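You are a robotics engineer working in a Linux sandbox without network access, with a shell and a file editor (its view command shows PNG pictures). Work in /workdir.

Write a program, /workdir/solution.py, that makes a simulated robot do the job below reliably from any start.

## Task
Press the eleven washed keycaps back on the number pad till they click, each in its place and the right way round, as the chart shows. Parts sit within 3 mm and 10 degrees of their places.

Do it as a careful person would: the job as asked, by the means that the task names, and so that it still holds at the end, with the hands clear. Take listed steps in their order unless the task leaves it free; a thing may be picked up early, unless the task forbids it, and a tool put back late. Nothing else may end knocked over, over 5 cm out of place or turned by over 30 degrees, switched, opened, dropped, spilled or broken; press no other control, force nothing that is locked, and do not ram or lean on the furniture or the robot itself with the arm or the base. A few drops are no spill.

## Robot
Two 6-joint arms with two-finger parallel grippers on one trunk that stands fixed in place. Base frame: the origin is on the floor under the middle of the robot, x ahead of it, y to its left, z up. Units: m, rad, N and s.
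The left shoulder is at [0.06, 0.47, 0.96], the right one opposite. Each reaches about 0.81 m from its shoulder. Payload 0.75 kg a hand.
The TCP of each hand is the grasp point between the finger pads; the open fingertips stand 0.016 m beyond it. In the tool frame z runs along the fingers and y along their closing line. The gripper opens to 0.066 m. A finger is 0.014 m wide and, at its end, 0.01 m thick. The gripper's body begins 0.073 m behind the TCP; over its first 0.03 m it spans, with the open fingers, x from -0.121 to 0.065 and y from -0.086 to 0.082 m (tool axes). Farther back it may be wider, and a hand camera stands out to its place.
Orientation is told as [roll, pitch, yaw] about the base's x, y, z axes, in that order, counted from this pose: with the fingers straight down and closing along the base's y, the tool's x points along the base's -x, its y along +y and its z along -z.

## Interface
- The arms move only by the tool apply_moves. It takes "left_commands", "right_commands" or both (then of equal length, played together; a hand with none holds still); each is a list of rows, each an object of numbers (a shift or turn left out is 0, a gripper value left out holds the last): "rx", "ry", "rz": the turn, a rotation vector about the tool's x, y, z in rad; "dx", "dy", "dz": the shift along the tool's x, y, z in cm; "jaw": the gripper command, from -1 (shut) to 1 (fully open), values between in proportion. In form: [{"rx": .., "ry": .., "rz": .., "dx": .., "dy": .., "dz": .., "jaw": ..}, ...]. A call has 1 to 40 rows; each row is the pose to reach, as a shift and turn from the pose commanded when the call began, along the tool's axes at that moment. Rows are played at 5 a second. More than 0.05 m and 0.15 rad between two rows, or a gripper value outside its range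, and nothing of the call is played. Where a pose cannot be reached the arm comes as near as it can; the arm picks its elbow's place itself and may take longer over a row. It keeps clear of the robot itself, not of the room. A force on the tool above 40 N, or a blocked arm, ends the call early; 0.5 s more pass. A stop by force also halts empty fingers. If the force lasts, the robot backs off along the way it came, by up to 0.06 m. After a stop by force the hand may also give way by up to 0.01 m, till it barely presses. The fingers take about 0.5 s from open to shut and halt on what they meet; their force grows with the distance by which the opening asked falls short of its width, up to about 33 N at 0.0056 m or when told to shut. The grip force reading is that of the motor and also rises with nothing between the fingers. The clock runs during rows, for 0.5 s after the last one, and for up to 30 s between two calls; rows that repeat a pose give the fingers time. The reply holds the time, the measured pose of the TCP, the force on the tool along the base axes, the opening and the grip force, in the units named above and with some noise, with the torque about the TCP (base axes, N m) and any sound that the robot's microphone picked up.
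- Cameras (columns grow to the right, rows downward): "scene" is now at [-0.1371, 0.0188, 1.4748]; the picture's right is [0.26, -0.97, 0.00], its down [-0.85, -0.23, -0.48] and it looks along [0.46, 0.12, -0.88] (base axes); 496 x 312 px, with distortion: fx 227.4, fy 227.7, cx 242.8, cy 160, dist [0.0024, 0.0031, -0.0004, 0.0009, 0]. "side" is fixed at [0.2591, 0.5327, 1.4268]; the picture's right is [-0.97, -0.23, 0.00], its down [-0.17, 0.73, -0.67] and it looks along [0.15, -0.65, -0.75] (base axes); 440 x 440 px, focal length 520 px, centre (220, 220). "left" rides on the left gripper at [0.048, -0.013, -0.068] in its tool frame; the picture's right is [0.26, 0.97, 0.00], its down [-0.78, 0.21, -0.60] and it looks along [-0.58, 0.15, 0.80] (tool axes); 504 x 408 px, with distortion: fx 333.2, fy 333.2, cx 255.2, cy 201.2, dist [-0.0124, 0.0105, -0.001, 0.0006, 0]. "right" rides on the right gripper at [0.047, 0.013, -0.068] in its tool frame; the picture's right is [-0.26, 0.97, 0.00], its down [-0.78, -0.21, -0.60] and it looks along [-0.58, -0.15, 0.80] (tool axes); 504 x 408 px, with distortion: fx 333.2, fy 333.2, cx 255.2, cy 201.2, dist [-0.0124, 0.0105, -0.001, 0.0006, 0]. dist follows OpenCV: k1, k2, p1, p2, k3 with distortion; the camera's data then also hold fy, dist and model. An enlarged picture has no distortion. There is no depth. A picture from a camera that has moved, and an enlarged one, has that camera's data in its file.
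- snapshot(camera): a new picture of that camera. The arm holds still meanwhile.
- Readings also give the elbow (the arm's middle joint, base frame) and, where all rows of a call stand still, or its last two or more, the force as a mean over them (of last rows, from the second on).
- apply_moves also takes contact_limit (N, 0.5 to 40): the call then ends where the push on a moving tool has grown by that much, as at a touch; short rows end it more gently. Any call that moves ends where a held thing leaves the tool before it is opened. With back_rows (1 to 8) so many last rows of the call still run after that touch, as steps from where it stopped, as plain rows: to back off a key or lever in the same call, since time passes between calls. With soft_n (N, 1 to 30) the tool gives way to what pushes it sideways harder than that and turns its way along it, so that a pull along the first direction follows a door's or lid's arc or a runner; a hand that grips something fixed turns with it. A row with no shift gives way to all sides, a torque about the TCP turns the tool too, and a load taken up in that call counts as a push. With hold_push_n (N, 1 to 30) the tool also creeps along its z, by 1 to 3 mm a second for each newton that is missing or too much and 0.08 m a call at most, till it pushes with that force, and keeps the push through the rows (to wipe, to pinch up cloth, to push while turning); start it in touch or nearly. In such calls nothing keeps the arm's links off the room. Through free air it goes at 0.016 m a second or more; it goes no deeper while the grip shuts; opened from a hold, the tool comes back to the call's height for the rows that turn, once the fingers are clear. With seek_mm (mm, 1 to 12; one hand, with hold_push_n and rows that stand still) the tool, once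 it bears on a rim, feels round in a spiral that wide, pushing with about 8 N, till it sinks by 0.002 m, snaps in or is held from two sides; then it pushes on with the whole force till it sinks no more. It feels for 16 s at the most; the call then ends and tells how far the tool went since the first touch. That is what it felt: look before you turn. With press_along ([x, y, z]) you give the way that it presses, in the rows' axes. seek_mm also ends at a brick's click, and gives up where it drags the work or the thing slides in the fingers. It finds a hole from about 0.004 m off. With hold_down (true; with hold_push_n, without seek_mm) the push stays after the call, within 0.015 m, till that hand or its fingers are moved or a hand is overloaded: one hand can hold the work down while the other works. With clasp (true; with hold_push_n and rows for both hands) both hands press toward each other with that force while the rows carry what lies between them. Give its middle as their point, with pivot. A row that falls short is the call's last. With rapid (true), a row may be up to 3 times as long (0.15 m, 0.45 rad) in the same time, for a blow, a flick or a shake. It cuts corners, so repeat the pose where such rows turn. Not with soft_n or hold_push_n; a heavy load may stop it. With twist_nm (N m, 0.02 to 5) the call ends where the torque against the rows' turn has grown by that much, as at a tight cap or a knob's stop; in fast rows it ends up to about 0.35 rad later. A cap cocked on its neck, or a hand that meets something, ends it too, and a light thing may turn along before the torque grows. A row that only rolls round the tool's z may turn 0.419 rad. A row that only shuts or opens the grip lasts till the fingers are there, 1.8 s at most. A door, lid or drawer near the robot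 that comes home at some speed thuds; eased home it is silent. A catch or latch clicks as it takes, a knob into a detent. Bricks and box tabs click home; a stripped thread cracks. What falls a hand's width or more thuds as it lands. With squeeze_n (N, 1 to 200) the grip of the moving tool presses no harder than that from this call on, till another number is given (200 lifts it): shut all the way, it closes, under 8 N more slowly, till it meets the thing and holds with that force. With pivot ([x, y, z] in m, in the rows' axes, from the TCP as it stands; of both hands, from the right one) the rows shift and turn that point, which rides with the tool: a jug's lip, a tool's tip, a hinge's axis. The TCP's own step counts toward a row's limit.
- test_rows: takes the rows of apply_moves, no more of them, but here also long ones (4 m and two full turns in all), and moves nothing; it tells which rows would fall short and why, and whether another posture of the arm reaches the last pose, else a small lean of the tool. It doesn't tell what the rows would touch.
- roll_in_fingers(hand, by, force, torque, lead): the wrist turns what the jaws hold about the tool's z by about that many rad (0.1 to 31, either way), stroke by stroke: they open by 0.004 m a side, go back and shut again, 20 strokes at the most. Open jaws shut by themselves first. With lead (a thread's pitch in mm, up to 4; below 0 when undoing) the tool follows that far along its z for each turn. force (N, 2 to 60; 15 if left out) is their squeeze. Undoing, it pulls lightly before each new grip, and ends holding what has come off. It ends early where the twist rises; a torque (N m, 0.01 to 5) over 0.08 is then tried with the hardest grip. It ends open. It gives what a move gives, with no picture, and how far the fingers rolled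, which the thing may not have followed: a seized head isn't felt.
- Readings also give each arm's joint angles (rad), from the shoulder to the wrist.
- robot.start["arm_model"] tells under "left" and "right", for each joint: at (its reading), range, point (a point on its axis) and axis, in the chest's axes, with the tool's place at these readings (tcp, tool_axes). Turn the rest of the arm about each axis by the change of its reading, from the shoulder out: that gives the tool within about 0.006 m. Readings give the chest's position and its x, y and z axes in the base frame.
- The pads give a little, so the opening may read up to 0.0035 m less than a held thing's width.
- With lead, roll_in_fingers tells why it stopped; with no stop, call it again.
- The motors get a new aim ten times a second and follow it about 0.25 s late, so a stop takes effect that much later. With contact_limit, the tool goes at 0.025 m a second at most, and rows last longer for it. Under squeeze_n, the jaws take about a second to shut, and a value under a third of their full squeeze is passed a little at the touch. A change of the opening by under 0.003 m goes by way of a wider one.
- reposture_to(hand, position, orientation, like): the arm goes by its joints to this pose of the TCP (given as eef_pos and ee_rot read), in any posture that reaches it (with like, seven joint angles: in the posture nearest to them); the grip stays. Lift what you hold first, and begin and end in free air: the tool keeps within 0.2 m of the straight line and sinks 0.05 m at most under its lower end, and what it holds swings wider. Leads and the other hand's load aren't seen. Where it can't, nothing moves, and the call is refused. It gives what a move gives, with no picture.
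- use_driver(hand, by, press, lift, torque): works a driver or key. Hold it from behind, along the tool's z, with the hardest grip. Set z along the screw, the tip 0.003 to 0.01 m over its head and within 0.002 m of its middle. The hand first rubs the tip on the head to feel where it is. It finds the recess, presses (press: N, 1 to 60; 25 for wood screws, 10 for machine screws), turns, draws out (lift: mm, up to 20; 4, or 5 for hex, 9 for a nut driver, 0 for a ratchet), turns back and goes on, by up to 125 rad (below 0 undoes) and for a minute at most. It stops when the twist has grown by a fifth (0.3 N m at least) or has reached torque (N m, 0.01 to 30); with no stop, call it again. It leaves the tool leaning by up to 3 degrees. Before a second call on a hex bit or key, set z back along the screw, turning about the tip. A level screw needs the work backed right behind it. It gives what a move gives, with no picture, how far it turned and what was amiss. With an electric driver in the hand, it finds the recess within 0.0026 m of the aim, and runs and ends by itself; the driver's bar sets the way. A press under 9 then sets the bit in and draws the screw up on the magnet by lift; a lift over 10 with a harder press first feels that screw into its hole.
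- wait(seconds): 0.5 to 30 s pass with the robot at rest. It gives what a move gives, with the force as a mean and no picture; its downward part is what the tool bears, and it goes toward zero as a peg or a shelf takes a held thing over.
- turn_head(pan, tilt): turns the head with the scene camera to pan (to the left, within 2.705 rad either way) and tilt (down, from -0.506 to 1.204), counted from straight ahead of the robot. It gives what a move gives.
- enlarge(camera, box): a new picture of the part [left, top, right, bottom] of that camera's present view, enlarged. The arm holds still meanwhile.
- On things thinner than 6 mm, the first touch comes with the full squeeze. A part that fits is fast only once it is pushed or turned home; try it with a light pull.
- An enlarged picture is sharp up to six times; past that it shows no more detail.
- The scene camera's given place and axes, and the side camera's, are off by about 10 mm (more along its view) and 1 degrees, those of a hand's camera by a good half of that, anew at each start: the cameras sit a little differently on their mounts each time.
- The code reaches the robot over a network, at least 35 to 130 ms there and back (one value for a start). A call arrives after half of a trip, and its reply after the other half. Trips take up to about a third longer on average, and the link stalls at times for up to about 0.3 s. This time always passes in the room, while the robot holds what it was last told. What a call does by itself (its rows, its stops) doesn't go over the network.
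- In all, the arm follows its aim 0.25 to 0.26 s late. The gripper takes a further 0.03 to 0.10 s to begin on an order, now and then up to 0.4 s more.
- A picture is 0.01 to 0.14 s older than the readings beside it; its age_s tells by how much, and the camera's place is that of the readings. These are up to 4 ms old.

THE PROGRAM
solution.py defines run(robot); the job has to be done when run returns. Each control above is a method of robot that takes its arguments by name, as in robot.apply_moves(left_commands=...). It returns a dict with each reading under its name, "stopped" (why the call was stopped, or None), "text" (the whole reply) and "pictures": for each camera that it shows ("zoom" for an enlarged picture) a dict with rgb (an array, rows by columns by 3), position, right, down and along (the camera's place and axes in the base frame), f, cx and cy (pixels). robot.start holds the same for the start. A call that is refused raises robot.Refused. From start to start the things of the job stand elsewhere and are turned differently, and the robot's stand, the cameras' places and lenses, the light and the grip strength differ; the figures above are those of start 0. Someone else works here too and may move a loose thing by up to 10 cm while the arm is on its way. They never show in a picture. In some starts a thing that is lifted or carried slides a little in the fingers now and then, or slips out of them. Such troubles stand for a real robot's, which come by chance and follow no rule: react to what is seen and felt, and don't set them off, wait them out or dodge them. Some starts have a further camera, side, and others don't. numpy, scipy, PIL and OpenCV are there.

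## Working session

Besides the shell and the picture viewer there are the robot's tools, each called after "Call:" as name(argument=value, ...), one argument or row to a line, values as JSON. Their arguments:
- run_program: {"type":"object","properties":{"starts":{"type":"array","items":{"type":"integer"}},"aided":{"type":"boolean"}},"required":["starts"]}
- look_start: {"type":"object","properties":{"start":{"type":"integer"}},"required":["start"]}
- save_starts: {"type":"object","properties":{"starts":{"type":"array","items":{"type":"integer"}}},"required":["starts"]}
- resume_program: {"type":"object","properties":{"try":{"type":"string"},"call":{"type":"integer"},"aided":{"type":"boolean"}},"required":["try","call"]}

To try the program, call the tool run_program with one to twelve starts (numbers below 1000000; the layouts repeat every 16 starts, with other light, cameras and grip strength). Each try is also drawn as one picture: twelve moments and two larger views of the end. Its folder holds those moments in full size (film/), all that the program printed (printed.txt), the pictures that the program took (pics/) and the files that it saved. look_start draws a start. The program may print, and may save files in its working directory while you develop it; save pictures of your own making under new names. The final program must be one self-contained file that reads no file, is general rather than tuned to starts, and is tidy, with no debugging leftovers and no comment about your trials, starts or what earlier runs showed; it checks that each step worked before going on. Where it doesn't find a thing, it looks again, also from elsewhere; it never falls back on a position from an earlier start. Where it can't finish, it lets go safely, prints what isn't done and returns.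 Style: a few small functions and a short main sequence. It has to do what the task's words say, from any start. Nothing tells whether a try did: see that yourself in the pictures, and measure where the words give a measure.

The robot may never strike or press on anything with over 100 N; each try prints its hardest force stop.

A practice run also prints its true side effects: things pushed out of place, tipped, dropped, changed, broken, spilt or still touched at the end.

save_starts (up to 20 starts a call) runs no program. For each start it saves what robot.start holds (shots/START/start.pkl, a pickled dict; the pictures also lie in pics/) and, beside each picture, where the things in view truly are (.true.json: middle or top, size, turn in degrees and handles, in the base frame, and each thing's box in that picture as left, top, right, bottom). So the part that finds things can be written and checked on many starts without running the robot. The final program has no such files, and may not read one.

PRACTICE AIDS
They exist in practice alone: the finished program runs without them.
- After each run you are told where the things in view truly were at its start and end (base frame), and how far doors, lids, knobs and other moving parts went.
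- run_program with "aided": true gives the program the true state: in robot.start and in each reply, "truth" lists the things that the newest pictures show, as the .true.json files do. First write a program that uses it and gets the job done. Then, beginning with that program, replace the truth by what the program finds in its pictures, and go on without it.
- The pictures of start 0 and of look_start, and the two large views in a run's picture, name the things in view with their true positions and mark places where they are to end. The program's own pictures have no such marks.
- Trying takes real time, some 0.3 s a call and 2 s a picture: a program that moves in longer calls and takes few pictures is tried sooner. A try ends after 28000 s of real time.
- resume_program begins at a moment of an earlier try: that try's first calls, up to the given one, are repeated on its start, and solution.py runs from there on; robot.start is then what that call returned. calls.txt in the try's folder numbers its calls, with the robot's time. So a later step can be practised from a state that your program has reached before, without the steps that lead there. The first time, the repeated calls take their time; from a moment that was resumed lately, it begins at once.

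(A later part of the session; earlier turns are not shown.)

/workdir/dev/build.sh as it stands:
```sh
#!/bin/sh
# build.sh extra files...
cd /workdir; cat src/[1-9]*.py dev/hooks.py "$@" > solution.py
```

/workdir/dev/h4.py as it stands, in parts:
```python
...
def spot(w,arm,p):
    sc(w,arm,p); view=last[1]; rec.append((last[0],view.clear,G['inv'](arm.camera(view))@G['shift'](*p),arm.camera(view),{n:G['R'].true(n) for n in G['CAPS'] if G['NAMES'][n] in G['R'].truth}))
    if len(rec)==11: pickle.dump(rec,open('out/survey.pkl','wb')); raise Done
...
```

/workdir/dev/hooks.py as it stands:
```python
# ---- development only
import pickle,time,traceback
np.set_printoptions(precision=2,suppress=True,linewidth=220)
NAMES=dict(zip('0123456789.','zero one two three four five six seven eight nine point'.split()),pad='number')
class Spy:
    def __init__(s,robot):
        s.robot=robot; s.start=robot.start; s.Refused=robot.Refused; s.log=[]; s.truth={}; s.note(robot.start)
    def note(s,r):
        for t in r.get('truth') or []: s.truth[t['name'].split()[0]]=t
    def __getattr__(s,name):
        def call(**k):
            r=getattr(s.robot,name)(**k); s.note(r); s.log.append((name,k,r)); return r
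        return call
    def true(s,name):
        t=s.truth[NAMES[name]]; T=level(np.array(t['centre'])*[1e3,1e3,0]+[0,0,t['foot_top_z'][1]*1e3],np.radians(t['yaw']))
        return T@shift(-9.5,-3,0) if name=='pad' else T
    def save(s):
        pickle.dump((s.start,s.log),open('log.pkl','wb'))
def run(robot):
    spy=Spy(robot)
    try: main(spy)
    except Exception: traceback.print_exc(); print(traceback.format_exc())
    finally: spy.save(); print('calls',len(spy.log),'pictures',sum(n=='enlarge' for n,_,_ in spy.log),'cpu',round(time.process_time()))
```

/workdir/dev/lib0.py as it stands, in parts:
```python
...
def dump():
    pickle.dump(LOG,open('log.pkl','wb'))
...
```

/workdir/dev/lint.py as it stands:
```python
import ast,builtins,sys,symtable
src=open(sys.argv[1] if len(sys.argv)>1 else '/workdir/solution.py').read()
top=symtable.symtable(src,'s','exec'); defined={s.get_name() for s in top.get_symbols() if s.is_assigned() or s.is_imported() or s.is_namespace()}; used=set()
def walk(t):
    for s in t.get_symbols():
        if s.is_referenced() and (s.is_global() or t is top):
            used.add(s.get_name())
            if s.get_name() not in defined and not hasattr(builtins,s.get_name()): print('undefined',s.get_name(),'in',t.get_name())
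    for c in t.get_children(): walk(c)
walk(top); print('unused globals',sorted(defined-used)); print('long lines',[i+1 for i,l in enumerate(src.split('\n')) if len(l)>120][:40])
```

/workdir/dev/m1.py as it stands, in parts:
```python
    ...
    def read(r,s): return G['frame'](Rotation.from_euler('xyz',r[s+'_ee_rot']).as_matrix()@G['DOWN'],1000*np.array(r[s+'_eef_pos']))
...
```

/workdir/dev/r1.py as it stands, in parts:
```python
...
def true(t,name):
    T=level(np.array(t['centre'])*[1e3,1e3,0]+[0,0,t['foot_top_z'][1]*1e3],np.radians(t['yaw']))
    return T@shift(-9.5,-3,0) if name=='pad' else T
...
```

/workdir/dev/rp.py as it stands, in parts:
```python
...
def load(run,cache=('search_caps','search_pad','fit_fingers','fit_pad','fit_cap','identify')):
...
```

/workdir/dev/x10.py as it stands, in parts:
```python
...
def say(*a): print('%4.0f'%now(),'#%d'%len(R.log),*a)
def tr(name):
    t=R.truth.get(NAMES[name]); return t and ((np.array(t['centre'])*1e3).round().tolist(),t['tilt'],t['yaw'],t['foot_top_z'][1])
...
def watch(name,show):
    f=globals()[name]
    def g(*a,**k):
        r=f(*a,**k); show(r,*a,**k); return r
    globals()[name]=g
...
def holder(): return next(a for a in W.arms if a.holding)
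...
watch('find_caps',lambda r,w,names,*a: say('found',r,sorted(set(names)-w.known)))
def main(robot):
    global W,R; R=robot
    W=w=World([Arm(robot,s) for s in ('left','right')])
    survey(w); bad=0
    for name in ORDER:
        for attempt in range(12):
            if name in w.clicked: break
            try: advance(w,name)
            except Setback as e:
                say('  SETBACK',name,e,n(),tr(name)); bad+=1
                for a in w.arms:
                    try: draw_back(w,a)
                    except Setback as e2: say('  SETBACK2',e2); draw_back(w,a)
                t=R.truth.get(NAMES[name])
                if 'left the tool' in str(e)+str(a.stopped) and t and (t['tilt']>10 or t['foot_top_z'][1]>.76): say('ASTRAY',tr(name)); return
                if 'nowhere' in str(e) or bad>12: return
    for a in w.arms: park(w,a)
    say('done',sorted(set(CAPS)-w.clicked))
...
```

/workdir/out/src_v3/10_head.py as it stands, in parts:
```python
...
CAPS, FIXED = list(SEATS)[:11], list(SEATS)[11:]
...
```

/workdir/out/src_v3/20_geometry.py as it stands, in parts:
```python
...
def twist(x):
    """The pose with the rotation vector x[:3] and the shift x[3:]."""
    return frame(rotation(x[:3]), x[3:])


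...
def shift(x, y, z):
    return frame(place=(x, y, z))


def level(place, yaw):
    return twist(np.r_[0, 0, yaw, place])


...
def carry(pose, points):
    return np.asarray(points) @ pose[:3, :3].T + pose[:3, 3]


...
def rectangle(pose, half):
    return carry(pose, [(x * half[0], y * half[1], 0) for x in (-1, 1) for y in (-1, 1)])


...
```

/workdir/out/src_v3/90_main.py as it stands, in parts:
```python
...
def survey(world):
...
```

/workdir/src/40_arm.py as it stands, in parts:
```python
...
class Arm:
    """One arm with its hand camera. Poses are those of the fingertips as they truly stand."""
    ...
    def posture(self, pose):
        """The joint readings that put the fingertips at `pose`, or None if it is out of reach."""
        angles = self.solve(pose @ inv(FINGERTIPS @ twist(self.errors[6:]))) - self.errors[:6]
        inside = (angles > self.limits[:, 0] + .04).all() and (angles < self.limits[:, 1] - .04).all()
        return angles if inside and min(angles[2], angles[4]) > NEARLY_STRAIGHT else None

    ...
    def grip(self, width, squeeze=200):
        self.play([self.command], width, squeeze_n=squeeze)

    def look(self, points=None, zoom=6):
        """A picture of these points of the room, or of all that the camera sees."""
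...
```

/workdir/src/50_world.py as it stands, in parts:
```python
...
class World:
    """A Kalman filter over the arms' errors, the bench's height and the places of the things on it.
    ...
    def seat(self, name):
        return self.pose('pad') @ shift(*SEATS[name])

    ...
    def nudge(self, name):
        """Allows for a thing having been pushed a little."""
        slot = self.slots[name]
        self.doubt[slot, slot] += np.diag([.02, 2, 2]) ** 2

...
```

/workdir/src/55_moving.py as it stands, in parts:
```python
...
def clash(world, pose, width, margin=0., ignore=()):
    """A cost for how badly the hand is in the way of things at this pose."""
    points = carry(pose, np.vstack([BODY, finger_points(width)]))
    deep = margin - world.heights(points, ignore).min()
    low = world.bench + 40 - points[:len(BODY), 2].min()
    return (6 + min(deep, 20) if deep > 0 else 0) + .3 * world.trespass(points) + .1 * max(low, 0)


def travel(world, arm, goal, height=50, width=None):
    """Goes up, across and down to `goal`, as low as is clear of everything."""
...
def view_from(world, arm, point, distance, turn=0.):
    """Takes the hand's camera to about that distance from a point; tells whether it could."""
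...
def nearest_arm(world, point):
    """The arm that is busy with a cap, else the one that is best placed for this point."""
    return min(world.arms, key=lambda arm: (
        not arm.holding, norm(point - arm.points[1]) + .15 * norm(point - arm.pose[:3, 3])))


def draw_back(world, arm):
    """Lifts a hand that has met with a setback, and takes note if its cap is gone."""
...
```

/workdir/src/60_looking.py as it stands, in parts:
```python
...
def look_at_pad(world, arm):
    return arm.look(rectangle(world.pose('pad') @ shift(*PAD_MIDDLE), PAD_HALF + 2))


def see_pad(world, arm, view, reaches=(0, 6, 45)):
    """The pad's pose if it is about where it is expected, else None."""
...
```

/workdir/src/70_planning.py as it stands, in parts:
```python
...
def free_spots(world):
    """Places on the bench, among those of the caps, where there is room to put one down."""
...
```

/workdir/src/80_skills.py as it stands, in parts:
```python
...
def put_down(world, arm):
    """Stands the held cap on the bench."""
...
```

Call:
run_program(
  starts=[1,6,10,7],
  aided=true,
)

```text
start 1: the program ran to its end; ended at 939 s after 559 calls; force stops 0; side effects: none; picture: runs/021_start1/film.png
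truly, at the start (base frame, m): number pad middle [0.511, -0.091, 0.754], turned -100.0 degrees; nine keycap middle [0.474, -0.008, 0.746], turned -157.0 degrees; eight keycap middle [0.597, 0.037, 0.746], turned -78.0 degrees; seven keycap middle [0.522, -0.19, 0.746], turned -113.0 degrees; six keycap middle [0.562, -0.315, 0.746], turned 10.0 degrees; five keycap middle [0.458, -0.188, 0.746], turned 43.0 degrees; four keycap middle [0.425, -0.254, 0.746], turned -57.0 degrees; three keycap middle [0.504, 0.087, 0.746], turned -74.0 degrees; two keycap middle [0.476, -0.314, 0.746], turned -10.0 degrees; one keycap middle [0.486, 0.042, 0.746], turned 147.0 degrees; point keycap middle [0.543, 0.021, 0.746], turned -146.0 degrees; zero keycap middle [0.579, -0.199, 0.746], turned -123.0 degrees; new memory stick middle [0.43, 0.23, 0.763], turned -90.0 degrees; new memory stick middle [0.47, 0.23, 0.763], turned -90.0 degrees; new clock cell middle [0.533, 0.214, 0.758], turned -90.0 degrees; small gold heatsink middle [0.568, 0.14, 0.747], turned -82.0 degrees
truly, at the end (base frame, m): number pad middle [0.51, -0.093, 0.754], turned -99.0 degrees; nine keycap middle [0.523, -0.105, 0.763], turned -92.0 degrees; eight keycap middle [0.526, -0.086, 0.763], turned -99.0 degrees; seven keycap middle [0.529, -0.067, 0.763], turned -99.0 degrees; six keycap middle [0.505, -0.102, 0.763], turned -99.0 degrees; five keycap middle [0.508, -0.083, 0.763], turned -99.0 degrees; four keycap middle [0.51, -0.064, 0.763], turned -99.0 degrees; three keycap middle [0.486, -0.099, 0.763], turned -99.0 degrees; two keycap middle [0.489, -0.08, 0.763], turned -98.0 degrees; one keycap middle [0.492, -0.061, 0.763], turned -100.0 degrees; point keycap middle [0.467, -0.096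, 0.763], turned -98.0 degrees; zero keycap middle [0.471, -0.067, 0.763], turned -99.0 degrees; new memory stick middle [0.43, 0.23, 0.763], turned -90.0 degrees; new memory stick middle [0.47, 0.23, 0.763], turned -90.0 degrees; red graphics card middle [0.59, 0.273, 0.786], turned -90.0 degrees; new clock cell middle [0.533, 0.214, 0.758], turned -90.0 degrees
 yaw 179 lean -23 roll -0 xy [-6.2  0.3] low -7.6 from xyz [0.1 0.9 8.1] rot [-0. -0. -0.] elbow 0.85 n7
 621 #378   lies xyz [ 0.  -0.6  1.6] rot [0. 0. 0.] ([529.0, -67.0, 764.0], 0, -99.0, 0.77)
 636 #386   click n5 F [5.3, 5.0, 13.0]
 636 #386 == 9 left cost 1.1 yaw 90 lean -23 ro at [481.  -3.] RELAY
 658 #398   held yaw 90 lean -23 roll -0 xy [0.  5.8] low -8.0 w 15.3 n3
 664 #400   let go yaw 90 lean -23 roll -0 xy [0.  5.8] low -8.0 from xyz [-95.4 -57.3 -16.7] rot [ -0.   0. -52.] elbow 0.99 n1
 667 #402 == 9 right cost 1.7 yaw -180 lean -23  at [489.   3.] 
 697 #418   held yaw -179 lean -23 roll -0 xy [-5.7  0.1] low -8.9 w 15.9 n7
 718 #432   let go yaw -180 lean -23 roll -0 xy [-5.7  0.1] low -8.8 from xyz [ 0.7 -0.5  9.8] rot [-0.  0. -0.] elbow 1.08 n7
 724 #437   lies xyz [0.3 0.3 1.1] rot [ 0. -0. -0.] ([524.0, -104.0, 764.0], 0, -99.0, 0.77)
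 740 #447   SETBACK 9 the cap does not click n4 ([523.0, -104.0, 764.0], 0, -93.0, 0.77)
 742 #450   lies xyz [-0.1 -0.3  1.2] rot [0. 0. 6.] ([523.0, -104.0, 764.0], 0, -93.0, 0.77)
 753 #456   click n3 F [-1.1, -0.1, 12.3]
 753 #456 == 1 left cost 1.8 yaw -180 lean -16  at [493.  47.] RELAY
 775 #468   held yaw -180 lean -16 roll 1 xy [-5.6  0.3] low -9.0 w 16.1 n3
 782 #470   let go yaw -180 lean -16 roll 1 xy [-5.6  0.3] low -9.0 from xyz [-56.1 -20.  -14.4] rot [  6.   5. -83.] elbow 0.72 n1
 785 #472 == 1 right cost 2.6 yaw -180 lean -30  at [488.   3.] 
 810 #485   held yaw 180 lean -29 roll 0 xy [-5.1  0.2] low -8.5 w 15.7 n4
 829 #498   let go yaw 180 lean -29 roll 0 xy [-5.3  0.2] low -8.4 from xyz [-0.4 -0.1  9.4] rot [0. 0. 0.] elbow 1.21 n5
 834 #503   lies xyz [ 1.  -1.2  0.7] rot [-0. -0. -1.] ([491.0, -61.0, 764.0], 0, -100.0, 0.77)
 841 #507   click n1 F [-1.0, 0.2, 12.9]
 841 #507 == 3 left cost 1.0 yaw -90 lean 0 rol at [509.  93.] RELAY
 866 #520   held yaw -90 lean 0 roll -1 xy [-0.2  1.3] low -9.3 w 16.7 n4
 875 #522   let go yaw -90 lean 0 roll -1 xy [-0.2  1.3] low -9.3 from xyz [-93.9 -20.1 -15.5] rot [ 15.  -4. -22.] elbow 0.78 n1
 878 #524 == 3 right cost 1.7 yaw -180 lean -23  at [489.   3.] 
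 908 #537   held yaw -180 lean -23 roll -0 xy [-5.4  0.1] low -8.9 w 15.6 n3
 921 #548   let go yaw -180 lean -23 roll -0 xy [-5.5  0.1] low -8.9 from xyz [-0.5  0.3  9. ] rot [ 0. -0. -0.] elbow 1.28 n4
 926 #553   lies xyz [-0.  -0.1  1.6] rot [ 0.  0. -0.] ([486.0, -98.0, 764.0], 0, -99.0, 0.77)
 933 #557   click n1 F [2.7, 1.9, 12.6]
 939 #559 done []
calls 559 pictures 168 cpu 99

start 6: the program ran to its end; ended at 788 s after 482 calls; force stops 0; side effects: none; picture: runs/021_start6/film.png
truly, at the start (base frame, m): number pad middle [0.479, 0.083, 0.754], turned -94.0 degrees; nine keycap middle [0.463, 0.194, 0.746], turned 138.0 degrees; eight keycap middle [0.47, 0.285, 0.746], turned -85.0 degrees; seven keycap middle [0.427, 0.0, 0.746], turned -96.0 degrees; six keycap middle [0.36, -0.051, 0.746], turned -90.0 degrees; five keycap middle [0.416, 0.215, 0.746], turned -177.0 degrees; four keycap middle [0.385, 0.122, 0.746], turned -10.0 degrees; three keycap middle [0.466, 0.358, 0.746], turned -100.0 degrees; two keycap middle [0.405, -0.111, 0.746], turned 120.0 degrees; one keycap middle [0.517, 0.207, 0.746], turned -90.0 degrees; point keycap middle [0.428, 0.288, 0.746], turned -83.0 degrees; zero keycap middle [0.55, -0.017, 0.746], turned 90.0 degrees; new memory stick middle [0.42, 0.43, 0.763], turned -90.0 degrees; new clock cell middle [0.483, 0.414, 0.758], turned -90.0 degrees; new memory stick middle [0.38, 0.43, 0.763], turned -90.0 degrees; red graphics card middle [0.54, 0.473, 0.786], turned -90.0 degrees
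truly, at the end (base frame, m): number pad middle [0.479, 0.082, 0.754], turned -94.0 degrees; nine keycap middle [0.493, 0.071, 0.763], turned -94.0 degrees; eight keycap middle [0.495, 0.09, 0.763], turned -94.0 degrees; seven keycap middle [0.496, 0.109, 0.763], turned -95.0 degrees; six keycap middle [0.474, 0.073, 0.763], turned -89.0 degrees; five keycap middle [0.476, 0.092, 0.763], turned -92.0 degrees; four keycap middle [0.477, 0.111, 0.763], turned -94.0 degrees; three keycap middle [0.455, 0.074, 0.763], turned -94.0 degrees; two keycap middle [0.457, 0.093, 0.763], turned -93.0 degrees; one keycap middle [0.458, 0.112, 0.763], turned -93.0 degrees; point keycap middle [0.436, 0.075, 0.763], turned -94.0 degrees; zero keycap middle [0.438, 0.104, 0.763], turned -94.0 degrees; new memory stick middle [0.38, 0.43, 0.763], turned -90.0 degrees; new memory stick middle [0.42, 0.43, 0.763], turned -90.0 degrees; new clock cell middle [0.483, 0.414, 0.758], turned -90.0 degrees; red graphics card middle [0.54, 0.473, 0.786], turned -90.0 degrees
.  1.] low -8.3 from xyz [0.8 0.3 7.3] rot [-0.  0. -0.] elbow 0.51 n3
 502 #298   lies xyz [-0.1 -0.2  1.7] rot [-1.  0. -0.] ([494.0, 91.0, 764.0], 0, -94.0, 0.77)
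 508 #302   click n1 F [2.0, -0.3, 12.3]
 508 #302 == 2 right cost 0.0 yaw 0 lean 0 roll  at [ 411. -106.] RELAY
 529 #313   held yaw -0 lean -0 roll 1 xy [ 0.4 -0.1] low -7.7 w 15.9 n2
 546 #320   let go yaw -0 lean -0 roll 1 xy [ 0.4 -0.1] low -7.7 from xyz [165.  -58.8 -16.1] rot [ -0.   1. -86.] elbow 1.25 n6
 549 #322 == 2 left cost 1.2 yaw 90 lean -23 ro at [394. -61.] 
 573 #334   held yaw 89 lean -23 roll 0 xy [0.1 4.7] low -8.9 w 15.5 n3
 587 #345   let go yaw 89 lean -23 roll 0 xy [-0.   5.2] low -9.1 from xyz [-0.4 -0.3  7. ] rot [-0. -0.  0.] elbow 1.45 n3
 593 #350   lies xyz [-0.  -0.3  1.5] rot [ 0. -1.  0.] ([456.0, 93.0, 764.0], 0, -93.0, 0.77)
 599 #354   click n1 F [1.3, -0.9, 12.1]
 599 #354 == 7 left cost 1.3 yaw 0 lean -16 rol at [433.   5.] 
 617 #367   held yaw 0 lean -15 roll 1 xy [5.8 0.3] low -9.3 w 15.9 n3
 630 #378   let go yaw -0 lean -15 roll 0 xy [5.7 0.3] low -9.0 from xyz [ 0.6 -0.  10.5] rot [ 0.  0. -0.] elbow 1.15 n4
 637 #383   lies xyz [-0.2 -0.4  1.7] rot [-0. -0. -1.] ([496.0, 109.0, 764.0], 0, -95.0, 0.77)
 642 #386   click n1 F [1.7, 1.0, 7.8]
 642 #386 == 9 left cost 1.2 yaw -90 lean 0 rol at [468. 200.] 
 656 #395   held yaw -90 lean 0 roll -1 xy [-0.1 -0. ] low -7.8 w 16.3 n2
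 676 #407   let go yaw -90 lean -1 roll -10 xy [ 0.1 -0.1] low -9.3 from xyz [ 0.3 -0.1 10.5] rot [ 3. -2. -0.] elbow 0.49 n4
 683 #412   lies xyz [-0.2 -0.2  1.4] rot [-0. -0. -0.] ([493.0, 72.0, 764.0], 0, -94.0, 0.77)
 693 #418   click n3 F [-4.6, 4.6, 11.7]
 693 #418 == 1 left cost 0.5 yaw 0 lean 0 roll  at [521. 213.] 
 707 #427   held yaw -0 lean 0 roll -0 xy [0.1 0.1] low -7.9 w 16.0 n3
 722 #439   let go yaw -0 lean -0 roll -10 xy [0.2 0.1] low -9.6 from xyz [ 0.2 -0.4  9.4] rot [1. 0. 1.] elbow 0.95 n5
 728 #444   lies xyz [0.3 0.  1.1] rot [ 0. -0.  0.] ([458.0, 112.0, 764.0], 0, -93.0, 0.77)
 737 #449   click n2 F [1.6, -1.2, 11.2]
 737 #449 == 3 left cost 0.5 yaw -180 lean 0 ro at [470. 363.] 
 753 #459   held yaw 180 lean -0 roll -1 xy [1.3 0. ] low -8.2 w 15.7 n3
 766 #469   let go yaw -180 lean 0 roll 3 xy [ 1.3 -0. ] low -8.2 from xyz [-0.8 -0.7  8.6] rot [-0.  0. -0.] elbow 0.91 n3
 772 #474   lies xyz [-0.  -0.1  1.5] rot [0. 0. 0.] ([455.0, 74.0, 764.0], 0, -94.0, 0.77)
 783 #480   click n3 F [4.2, -1.7, 14.0]
 788 #482 done []
calls 482 pictures 159 cpu 93

start 10: the program ran to its end; ended at 586 s after 347 calls; force stops 0; side effects: none; picture: runs/021_start10/film.png
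truly, at the start (base frame, m): number pad middle [0.537, -0.025, 0.754], turned -74.0 degrees; nine keycap middle [0.644, 0.074, 0.746], turned 94.0 degrees; eight keycap middle [0.421, 0.043, 0.746], turned -79.0 degrees; seven keycap middle [0.51, -0.15, 0.746], turned 153.0 degrees; six keycap middle [0.5, -0.197, 0.746], turned -57.0 degrees; five keycap middle [0.441, -0.045, 0.746], turned -177.0 degrees; four keycap middle [0.427, -0.096, 0.746], turned 17.0 degrees; three keycap middle [0.534, 0.174, 0.746], turned -80.0 degrees; two keycap middle [0.422, -0.163, 0.746], turned -44.0 degrees; one keycap middle [0.518, 0.101, 0.746], turned -132.0 degrees; point keycap middle [0.486, 0.162, 0.746], turned 138.0 degrees; zero keycap middle [0.622, -0.135, 0.746], turned 150.0 degrees; new memory stick middle [0.43, 0.33, 0.763], turned -90.0 degrees; new memory stick middle [0.47, 0.33, 0.763], turned -90.0 degrees; new clock cell middle [0.533, 0.314, 0.758], turned -90.0 degrees; small gold heatsink middle [0.568, 0.24, 0.747], turned -82.0 degrees
truly, at the end (base frame, m): number pad middle [0.535, -0.027, 0.754], turned -72.0 degrees; nine keycap middle [0.644, 0.074, 0.746], turned 94.0 degrees; eight keycap middle [0.547, -0.013, 0.763], turned -76.0 degrees; seven keycap middle [0.51, -0.15, 0.746], turned 153.0 degrees; six keycap middle [0.534, -0.037, 0.763], turned -72.0 degrees; five keycap middle [0.528, -0.019, 0.763], turned -73.0 degrees; four keycap middle [0.523, -0.001, 0.763], turned -75.0 degrees; three keycap middle [0.534, 0.174, 0.746], turned -80.0 degrees; two keycap middle [0.51, -0.025, 0.764], turned -71.0 degrees; one keycap middle [0.518, 0.101, 0.746], turned -132.0 degrees; point keycap middle [0.498, -0.049, 0.763],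 turned -72.0 degrees; zero keycap middle [0.489, -0.022, 0.763], turned -71.0 degrees; small gold heatsink middle [0.568, 0.24, 0.747], turned -82.0 degrees; key layout chart middle [0.794, 0.064, 0.873], turned -89.0 degrees; new memory stick middle [0.43, 0.33, 0.763], turned -90.0 degrees; new memory stick middle [0.47, 0.33, 0.763], turned -90.0 degrees
n2
 253 #134   let go yaw -180 lean -30 roll 1 xy [-6.2  0.1] low -8.5 from xyz [-0.4 -0.6  6.1] rot [ 0. -0.  0.] elbow 0.89 n5
 258 #139   lies xyz [0.3 0.2 1.3] rot [0. 0. 0.] ([499.0, -46.0, 764.0], 0, -73.0, 0.77)
 265 #143   click n1 F [8.7, 9.9, 11.3]
 265 #143 == 4 right cost 1.9 yaw 90 lean -30 ro at [424. -92.] 
 284 #155   held yaw 90 lean -30 roll -1 xy [0.3 5.8] low -8.4 w 15.3 n6
 313 #173   let go yaw 91 lean -31 roll -1 xy [0.2 6. ] low -8.2 from xyz [1.1 0.1 8. ] rot [-2. -0. -2.] elbow 0.80 n10
 318 #178   lies xyz [-0.1 -0.4  1.5] rot [-0. -0. -2.] ([525.0, 1.0, 764.0], 0, -76.0, 0.77)
 327 #183   click n2 F [-2.2, -4.3, 11.3]
 327 #183 == 5 right cost 0.2 yaw 0 lean 0 roll  at [438. -42.] RELAY
 361 #203   held yaw 0 lean 1 roll -2 xy [-1.2 -0. ] low -7.9 w 15.9 n9
 372 #206   let go yaw 0 lean 1 roll -2 xy [-1.2 -0. ] low -7.9 from xyz [ 41.5 -99.7 -15.1] rot [ 2.  1. 74.] elbow 1.11 n1
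 375 #208 == 5 right cost 2.2 yaw 90 lean -30 ro at [442. -83.] 
 394 #219   held yaw 91 lean -29 roll -1 xy [0.1 5. ] low -8.2 w 15.4 n4
 415 #233   let go yaw 90 lean -30 roll 1 xy [0.2 5.3] low -7.3 from xyz [0.  0.6 7.8] rot [-1. -1. -0.] elbow 0.92 n6
 420 #238   lies xyz [0.1 0.  1.2] rot [ 0. -0.  0.] ([530.0, -17.0, 764.0], 0, -74.0, 0.77)
 434 #245   click n4 F [1.4, -0.9, 12.8]
 434 #245 == 6 right cost 5.3 yaw 90 lean -16 ro at [ 497. -194.] 
 447 #254   held yaw 91 lean -16 roll 0 xy [-0.   6.3] low -7.7 w 15.8 n3
 469 #270   let go yaw 91 lean -16 roll 0 xy [-0.   6.4] low -7.8 from xyz [1.3 0.5 6.7] rot [ 0. -0.  0.] elbow 0.55 n7
 475 #275   lies xyz [0.  0.1 1.2] rot [ 0. -0.  1.] ([536.0, -35.0, 764.0], 0, -73.0, 0.77)
 482 #279   click n1 F [2.1, 0.3, 13.1]
 482 #279 == 8 right cost 2.1 yaw 90 lean -30 ro at [418.  46.] 
 508 #296   held yaw 90 lean -30 roll -0 xy [0.1 6.1] low -6.8 w 14.8 n7
 519 #306   let go yaw 90 lean -30 roll -0 xy [0. 6.] low -6.8 from xyz [ 0.4 -0.1  5.3] rot [ 0. -0.  0.] elbow 0.76 n3
 525 #311   lies xyz [ 0.1 -0.   1. ] rot [ 0. -0. -3.] ([548.0, -12.0, 764.0], 0, -76.0, 0.77)
 532 #315   click n1 F [0.8, -2.4, 11.4]
 532 #315 == 2 right cost 3.9 yaw 90 lean -16 ro at [ 418. -160.] 
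 555 #329   held yaw 90 lean -16 roll -0 xy [0.2 4.8] low -7.4 w 15.6 n8
 583 #345   SETBACK 2 stopped in row 7 (right hand): the held thing left the tool; the commanded pose is now the measured one n11 ([510.0, -25.0, 764.0], 0, -71.0, 0.77)
 586 #347 ASTRAY ([510.0, -25.0, 764.0], 0, -71.0, 0.77)
calls 347 pictures 108 cpu 58

start 7: the program ran to its end; ended at 408 s after 227 calls; force stops 0; side effects: none; picture: runs/021_start7/film.png
truly, at the start (base frame, m): number pad middle [0.374, -0.084, 0.754], turned -94.0 degrees; nine keycap middle [0.4, 0.077, 0.746], turned -97.0 degrees; eight keycap middle [0.325, 0.068, 0.746], turned -68.0 degrees; seven keycap middle [0.481, -0.091, 0.746], turned -126.0 degrees; six keycap middle [0.315, -0.248, 0.746], turned 119.0 degrees; five keycap middle [0.259, -0.013, 0.746], turned -2.0 degrees; four keycap middle [0.261, -0.062, 0.746], turned -121.0 degrees; three keycap middle [0.301, 0.158, 0.746], turned 177.0 degrees; two keycap middle [0.26, -0.17, 0.746], turned -74.0 degrees; one keycap middle [0.468, -0.02, 0.746], turned -58.0 degrees; point keycap middle [0.45, 0.088, 0.746], turned 165.0 degrees; zero keycap middle [0.47, -0.162, 0.746], turned -106.0 degrees; small gold heatsink middle [0.418, 0.19, 0.747], turned -82.0 degrees; new memory stick middle [0.32, 0.28, 0.763], turned -90.0 degrees; new clock cell middle [0.383, 0.264, 0.758], turned -90.0 degrees; new memory stick middle [0.28, 0.28, 0.763], turned -90.0 degrees
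truly, at the end (base frame, m): number pad middle [0.374, -0.084, 0.754], turned -94.0 degrees; nine keycap middle [0.4, 0.077, 0.746], turned -97.0 degrees; eight keycap middle [0.325, 0.068, 0.746], turned -68.0 degrees; seven keycap middle [0.481, -0.091, 0.746], turned -126.0 degrees; six keycap middle [0.361, -0.094, 0.763], turned -94.0 degrees; five keycap middle [0.37, -0.074, 0.763], turned -87.0 degrees; four keycap middle [0.372, -0.055, 0.763], turned -90.0 degrees; three keycap middle [0.301, 0.158, 0.746], turned 177.0 degrees; two keycap middle [0.26, -0.17, 0.746], turned -74.0 degrees; one keycap middle [0.468, -0.02, 0.746], turned -58.0 degrees; point keycap middle [0.331, -0.091, 0.763], turned -93.0 degrees; zero keycap middle [0.333, -0.062, 0.763], turned -95.0 degrees; key layout chart middle [0.632, -0.078, 0.873], turned -91.0 degrees; new memory stick middle [0.28, 0.28, 0.763], turned -90.0 degrees; new memory stick middle [0.32, 0.28, 0.763], turned -90.0 degrees; small gold heatsink middle [0.418, 0.19, 0.747], turned -82.0 degrees
71.32 -72.64 775.33]
  52 #24 right fingers [  1.78 -10.5   94.61] errors [ 1.83 -0.99  0.21 -2.14 -0.95 -1.9 ] bench 747.9
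  84 #40 left fingers [ -2.17 -15.66  95.98] errors [ 2.07  0.17 -0.08 -4.61 -1.46 -0.24] bench 741.2
 154 #67 found True []
 154 #67 == 0 right cost 1.2 yaw -90 lean 16 ro at [ 476. -160.] 
 174 #77   held yaw -90 lean 16 roll -0 xy [-0.1  6.2] low -8.6 w 35.9 n2
 186 #88   let go yaw -90 lean 16 roll -1 xy [-0.2  6.2] low -8.9 from xyz [0.8 0.6 7.9] rot [-0.  0. -0.] elbow 1.59 n4
 192 #93   lies xyz [ 0.1 -0.3  1.1] rot [-0. -1. -1.] ([333.0, -62.0, 764.0], 0, -95.0, 0.77)
 200 #98   click n2 F [0.3, -2.6, 12.2]
 200 #98 == . left cost 0.0 yaw 0 lean 0 roll  at [455.  89.] RELAY
 225 #110   held yaw 0 lean -1 roll -1 xy [-0.1 -0.2] low -9.1 w 16.5 n3
 240 #114   let go yaw 0 lean -1 roll -1 xy [-0.1 -0.2] low -9.1 from xyz [-99.2  35.7 -17.1] rot [ 0.  2. 93.] elbow 0.97 n1
 243 #116 == . right cost 0.3 yaw -180 lean 0 ro at [378.   7.] 
 273 #131   held yaw -180 lean 1 roll -1 xy [ 0.6 -0. ] low -7.8 w 16.0 n6
 286 #142   let go yaw -180 lean 0 roll -10 xy [ 0.2 -0.1] low -8.8 from xyz [ 0.8 -0.1  5.9] rot [-0.  0. -0.] elbow 1.67 n3
 292 #147   lies xyz [-0.1 -0.   1.3] rot [ 0. -0.  0.] ([331.0, -91.0, 764.0], 0, -93.0, 0.77)
 298 #151   click n1 F [0.8, 0.1, 13.0]
 298 #151 == 4 right cost 0.8 yaw -90 lean -16 r at [266. -61.] 
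 309 #159   held yaw -91 lean -16 roll 0 xy [-0.  -7.3] low -8.2 w 15.9 n2
 321 #170   let go yaw -91 lean -16 roll 0 xy [-0.  -7.3] low -8.3 from xyz [-0.2  1.   6.1] rot [-0.  0. -0.] elbow 1.05 n4
 327 #175   lies xyz [0.1 0.2 1.6] rot [0. 1. 4.] ([372.0, -55.0, 764.0], 0, -90.0, 0.77)
 335 #180   click n2 F [1.9, 2.0, 13.7]
 335 #180 == 5 right cost 0.0 yaw 0 lean 0 roll  at [264. -12.] 
 350 #189   held yaw -0 lean -0 roll -1 xy [ 0.1 -0.1] low -8.9 w 16.7 n2
 363 #200   let go yaw -0 lean -0 roll -1 xy [ 0.  -0.1] low -8.9 from xyz [0.6 0.4 6.3] rot [-0. -0. -0.] elbow 1.35 n3
 368 #205   lies xyz [0.  0.  1.2] rot [-0.  1.  7.] ([370.0, -74.0, 764.0], 0, -87.0, 0.77)
 374 #209   click n1 F [2.6, 2.1, 14.2]
 374 #209 == 6 right cost 0.0 yaw 0 lean 0 roll  at [ 321. -247.] 
 392 #219   held yaw -0 lean 0 roll 0 xy [-1.5 -0.1] low -6.9 w 15.6 n3
 406 #225   SETBACK 6 stopped in row 5 (right hand): the held thing left the tool; the commanded pose is now the measured one n2 ([361.0, -94.0, 763.0], 41, -94.0, 0.773)
 408 #227 ASTRAY ([361.0, -94.0, 763.0], 41, -94.0, 0.773)
calls 227 pictures 81 cpu 64
```

```bash
cd /workdir && ls runs/021_start7/film; tail -4 runs/021_start7/calls.txt | cut -c1-200; python3 dev/lg.py 021_start7 390 410 out/m.png | cut -c1-150; grep -h "SETBACK\|RELAY" runs/021_*/printed.txt | cut -c1-140
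```

```text
00_0s.png
01_22s.png
02_51s.png
03_72s.png
04_95s.png
05_131s.png
06_160s.png
07_200s.png
08_238s.png
09_284s.png
10_359s.png
11_408s.png
224 404.4 s apply_moves
225 405.9 s apply_moves
226 407.5 s apply_moves
227 408.3 s reposture_to
216 391.4 apply r 1 [ 315.5 -251.9  762.6] [  1.9  -1.1 116.7] F [ 0.  -1.1  0.8] w 15.6 4.2  
217 392.2 apply r 1 [ 315.6 -251.8  762.6] [  1.9  -1.1 116.7] F [ 0.1  0.2 -0.1] w 15.6 3.3  
218 pic right [195, 121, 328, 229]
219 397.2 apply r 20 [ 341.4 -179.6  800.3] [ 0.5  2.1 14.1] F [-1.6 -3.6  0.6] w 15.4 3.8  
220 401.7 apply r 20 [ 370.7 -101.1  800.3] [ -1.9  -0.4 -95.7] F [ 2.8  3.3 -0.7] w 15.4 3.7  
221 pic right [193, 121, 326, 229]
222 pic right [0, 0, 504, 408]
223 404.4 apply r 8 [ 371.4 -101.5  794.6] [-11.8  -1.  -95.2] F [-1.1 -2.6 -1.8] w 15.4 3.5  
224 405.9 apply r 7 [ 372.1 -102.   796.8] [-12.4  -0.8 -95.1] F [-2.7 -2.   0.7] w 3.9 0.0 stopped in row 5 (right hand): the held thing left the too
225 407.5 apply r 5 [376.5 -96.8 819.2] [-11.3   0.7 -95.3] F [ 3.1  3.3 -1. ] w 0.0 13.4  
226 408.3 repos r 0 [376.6 -96.7 819.2] [-11.2   0.7 -95.3] F [-0.7 -0.7 -0.6] w 0.0 13.8  
 397 #240 == 8 left cost 10.1 yaw 18 lean -40 ro at [604.  45.] RELAY
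 636 #386 == 9 left cost 1.1 yaw 90 lean -23 ro at [481.  -3.] RELAY
 740 #447   SETBACK 9 the cap does not click n4 ([523.0, -104.0, 764.0], 0, -93.0, 0.77)
 753 #456 == 1 left cost 1.8 yaw -180 lean -16  at [493.  47.] RELAY
 841 #507 == 3 left cost 1.0 yaw -90 lean 0 rol at [509.  93.] RELAY
 108 #50 == 0 right cost 2.6 yaw -90 lean -30 r at [ 617. -133.] RELAY
 179 #94 == . left cost 0.0 yaw 90 lean 0 roll at [482. 166.] RELAY
 327 #183 == 5 right cost 0.2 yaw 0 lean 0 roll  at [438. -42.] RELAY
 583 #345   SETBACK 2 stopped in row 7 (right hand): the held thing left the tool; the commanded pose is now the measured one n11 ([510.0, -
 144 #63 == 0 right cost 5.7 yaw -72 lean -30 r at [557. -11.] RELAY
 169 #74   SETBACK 0 stopped in row 1 (right hand): the held thing left the tool; the commanded pose is now the measured one n5 ([542.0, -26
 171 #76 == 0 right cost 8.6 yaw -72 lean -30 r at [556. -12.] RELAY
 177 #80   SETBACK 0 out of reach n2 ([542.0, -28.0, 746.0], 0, 72.0, 0.751)
 179 #81 == 0 right cost 2.3 yaw 0 lean -30 rol at [548. -22.] RELAY
 508 #302 == 2 right cost 0.0 yaw 0 lean 0 roll  at [ 411. -106.] RELAY
 200 #98 == . left cost 0.0 yaw 0 lean 0 roll  at [455.  89.] RELAY
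 406 #225   SETBACK 6 stopped in row 5 (right hand): the held thing left the tool; the commanded pose is now the measured one n2 ([361.0, -9
```

View /workdir/out/m.png

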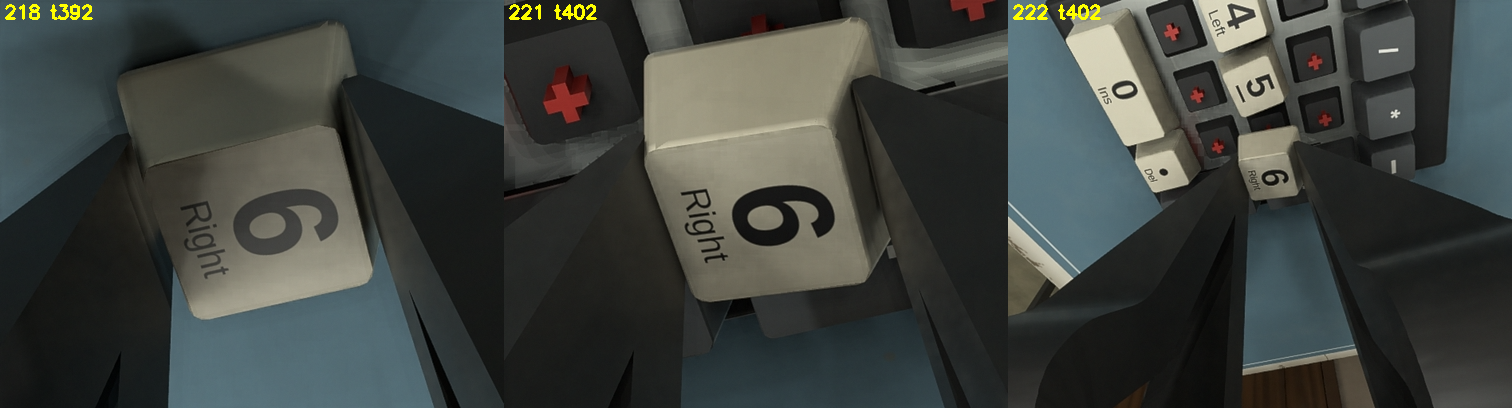

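```bash
cd /workdir && python3 - <<'E'
s=open('dev/x10.py').read()
open('dev/watch.py','w').write(s[:s.index('def main(robot):')]+'''def dump(robot):
    for a in W.arms: a.robot=None
    pickle.dump(({k:v for k,v in vars(W).items() if k not in ('arms','last')},[vars(a) for a in W.arms],robot.start,robot.truth),open('world.pkl','wb'))
def restore(robot,run):
    state,arms,start,truth=pickle.load(open(f'/workdir/runs/{run}/world.pkl','rb'))
    robot.start=start; robot.truth={**truth,**robot.truth}
    A=[Arm(robot,v['side']) for v in arms]
    for a,v in zip(A,arms): vars(a).update(v); a.robot=robot
    w=World(A); keep={k:v for k,v in vars(w).items()}; vars(w).update(state)
    for n,a in enumerate(A): a.errors=w.state[12*n:12*n+12]
    return w
''')
E
cat > dev/x11.py <<'E'
DATA=[]
def shoot(w,name):
    t=R.truth[NAMES[name]]; off=w.pose('pad')[:3,3]-R.true('pad')[:3,3]
    point=np.array(t['centre'])*1e3+off
    for turn,dist in ((0,200),(1.3,150),(-1.3,150)):
        arm=nearest_arm(w,point)
        if not view_from(w,arm,point,dist,turn): continue
        t=R.truth[NAMES[name]]; point=np.array(t['centre'])*1e3+off
        if norm(point-w.pose('pad')[:3,3])<70:
            w.nudge('pad'); ok=see_pad(w,arm,look_at_pad(w,arm)) is not None
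        else: ok=None
        view=arm.look(rectangle(shift(*point),(45,45)))
        DATA.append(dict(name=name,pic=R.log[-1][2]['pictures']['zoom'],clear=view.clear>0,camera=arm.camera,pad=w.pose('pad'),bench=w.bench,seated=set(w.seated),
            known={n:w.pose(n) for n in w.known},truth=dict(R.truth),truepad=R.true('pad'),ok=ok,point=point))
    pickle.dump(DATA,open('data.pkl','wb'))
def main(robot):
    global W,R; R=robot
    W=w=World([Arm(robot,s) for s in ('left','right')])
    survey(w); rng=np.random.default_rng(int(abs(robot.start['left_eef_pos'][1])*1e4))
    order=list(rng.permutation(CAPS)); k=int(rng.integers(2,5)); say('order',order,k)
    def attempt(f,*a):
        try: f(*a); return True
        except Setback as e:
            say('  SETBACK',e)
            for x in w.arms:
                try: draw_back(w,x)
                except Setback: draw_back(w,x)
    for name in order[:k]:
        for _ in range(5):
            if name in w.clicked or not (name in w.known or name in w.seated or any(a.holding for a in w.arms)): break
            attempt(advance,w,name)
    todo=order[k:]; n=0
    def drop(name,onpad):
        arm=holder(); held=arm.held
        for _ in range(200):
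            if onpad: spot=w.seat(name)@shift(*rng.uniform(-12,12,2),rng.uniform(18,32))
            else:
                spots=free_spots(w); spot=level((*spots[rng.integers(len(spots))],w.bench+rng.uniform(55,95)),rng.uniform(-3,3))
            pose=spot@twist([*rng.uniform(-1,1,2)*(.5 if onpad else .9),rng.uniform(-.5,.5),0,0,0])@inv(held)
            if arm.posture(pose) is not None and pose[2,2]<-.55 and clash(w,pose,25,5)<1: break
        else: return put_down(w,arm)
        travel(w,arm,pose); hard=rng.random()<.3
        if hard: attempt(arm.grip,0,200)
        arm.holding=None; arm.grip(50); say('dropped',name,onpad,hard)
    while todo and n<11:
        name=todo.pop(0)
        if name not in w.known or not attempt(pick,w,name):
            if any(a.holding for a in w.arms): attempt(put_down,w,holder())
            continue
        n+=1
        attempt(drop,name,n%3==1 or n==5)
        if any(a.holding for a in w.arms): attempt(put_down,w,holder()); continue
        w.known.discard(name)
        attempt(lambda: (view_from(w,nearest_arm(w,w.pose('pad')[:3,3]),w.pose('pad')[:3,3],300),nearest_arm(w,w.pose('pad')[:3,3]).look()))
        t=R.truth[NAMES[name]]; say('  state',name,tr(name),'rel pad',carry(inv(R.true('pad')),np.array(t['centre'])*1e3).round())
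        if t['tilt']<5 and t['foot_top_z'][1]<.755:
            if attempt(find_caps,w,[name],np.array(t['centre'][:2])*1e3,100): todo.append(name)
        else: attempt(shoot,w,name)
E
dev/build.sh dev/watch.py dev/x11.py; python3 dev/lint.py | grep -v "undefined [RW] "
```

```text
unused globals ['ORDER', 'dump', 'restore', 'run']
long lines [465, 469, 612, 939, 960, 1035, 1090, 1112, 1143, 1286, 1366, 1374, 1378, 1382, 1394, 1398, 1400, 1402, 1406, 1427, 1452, 1468, 1469]
```

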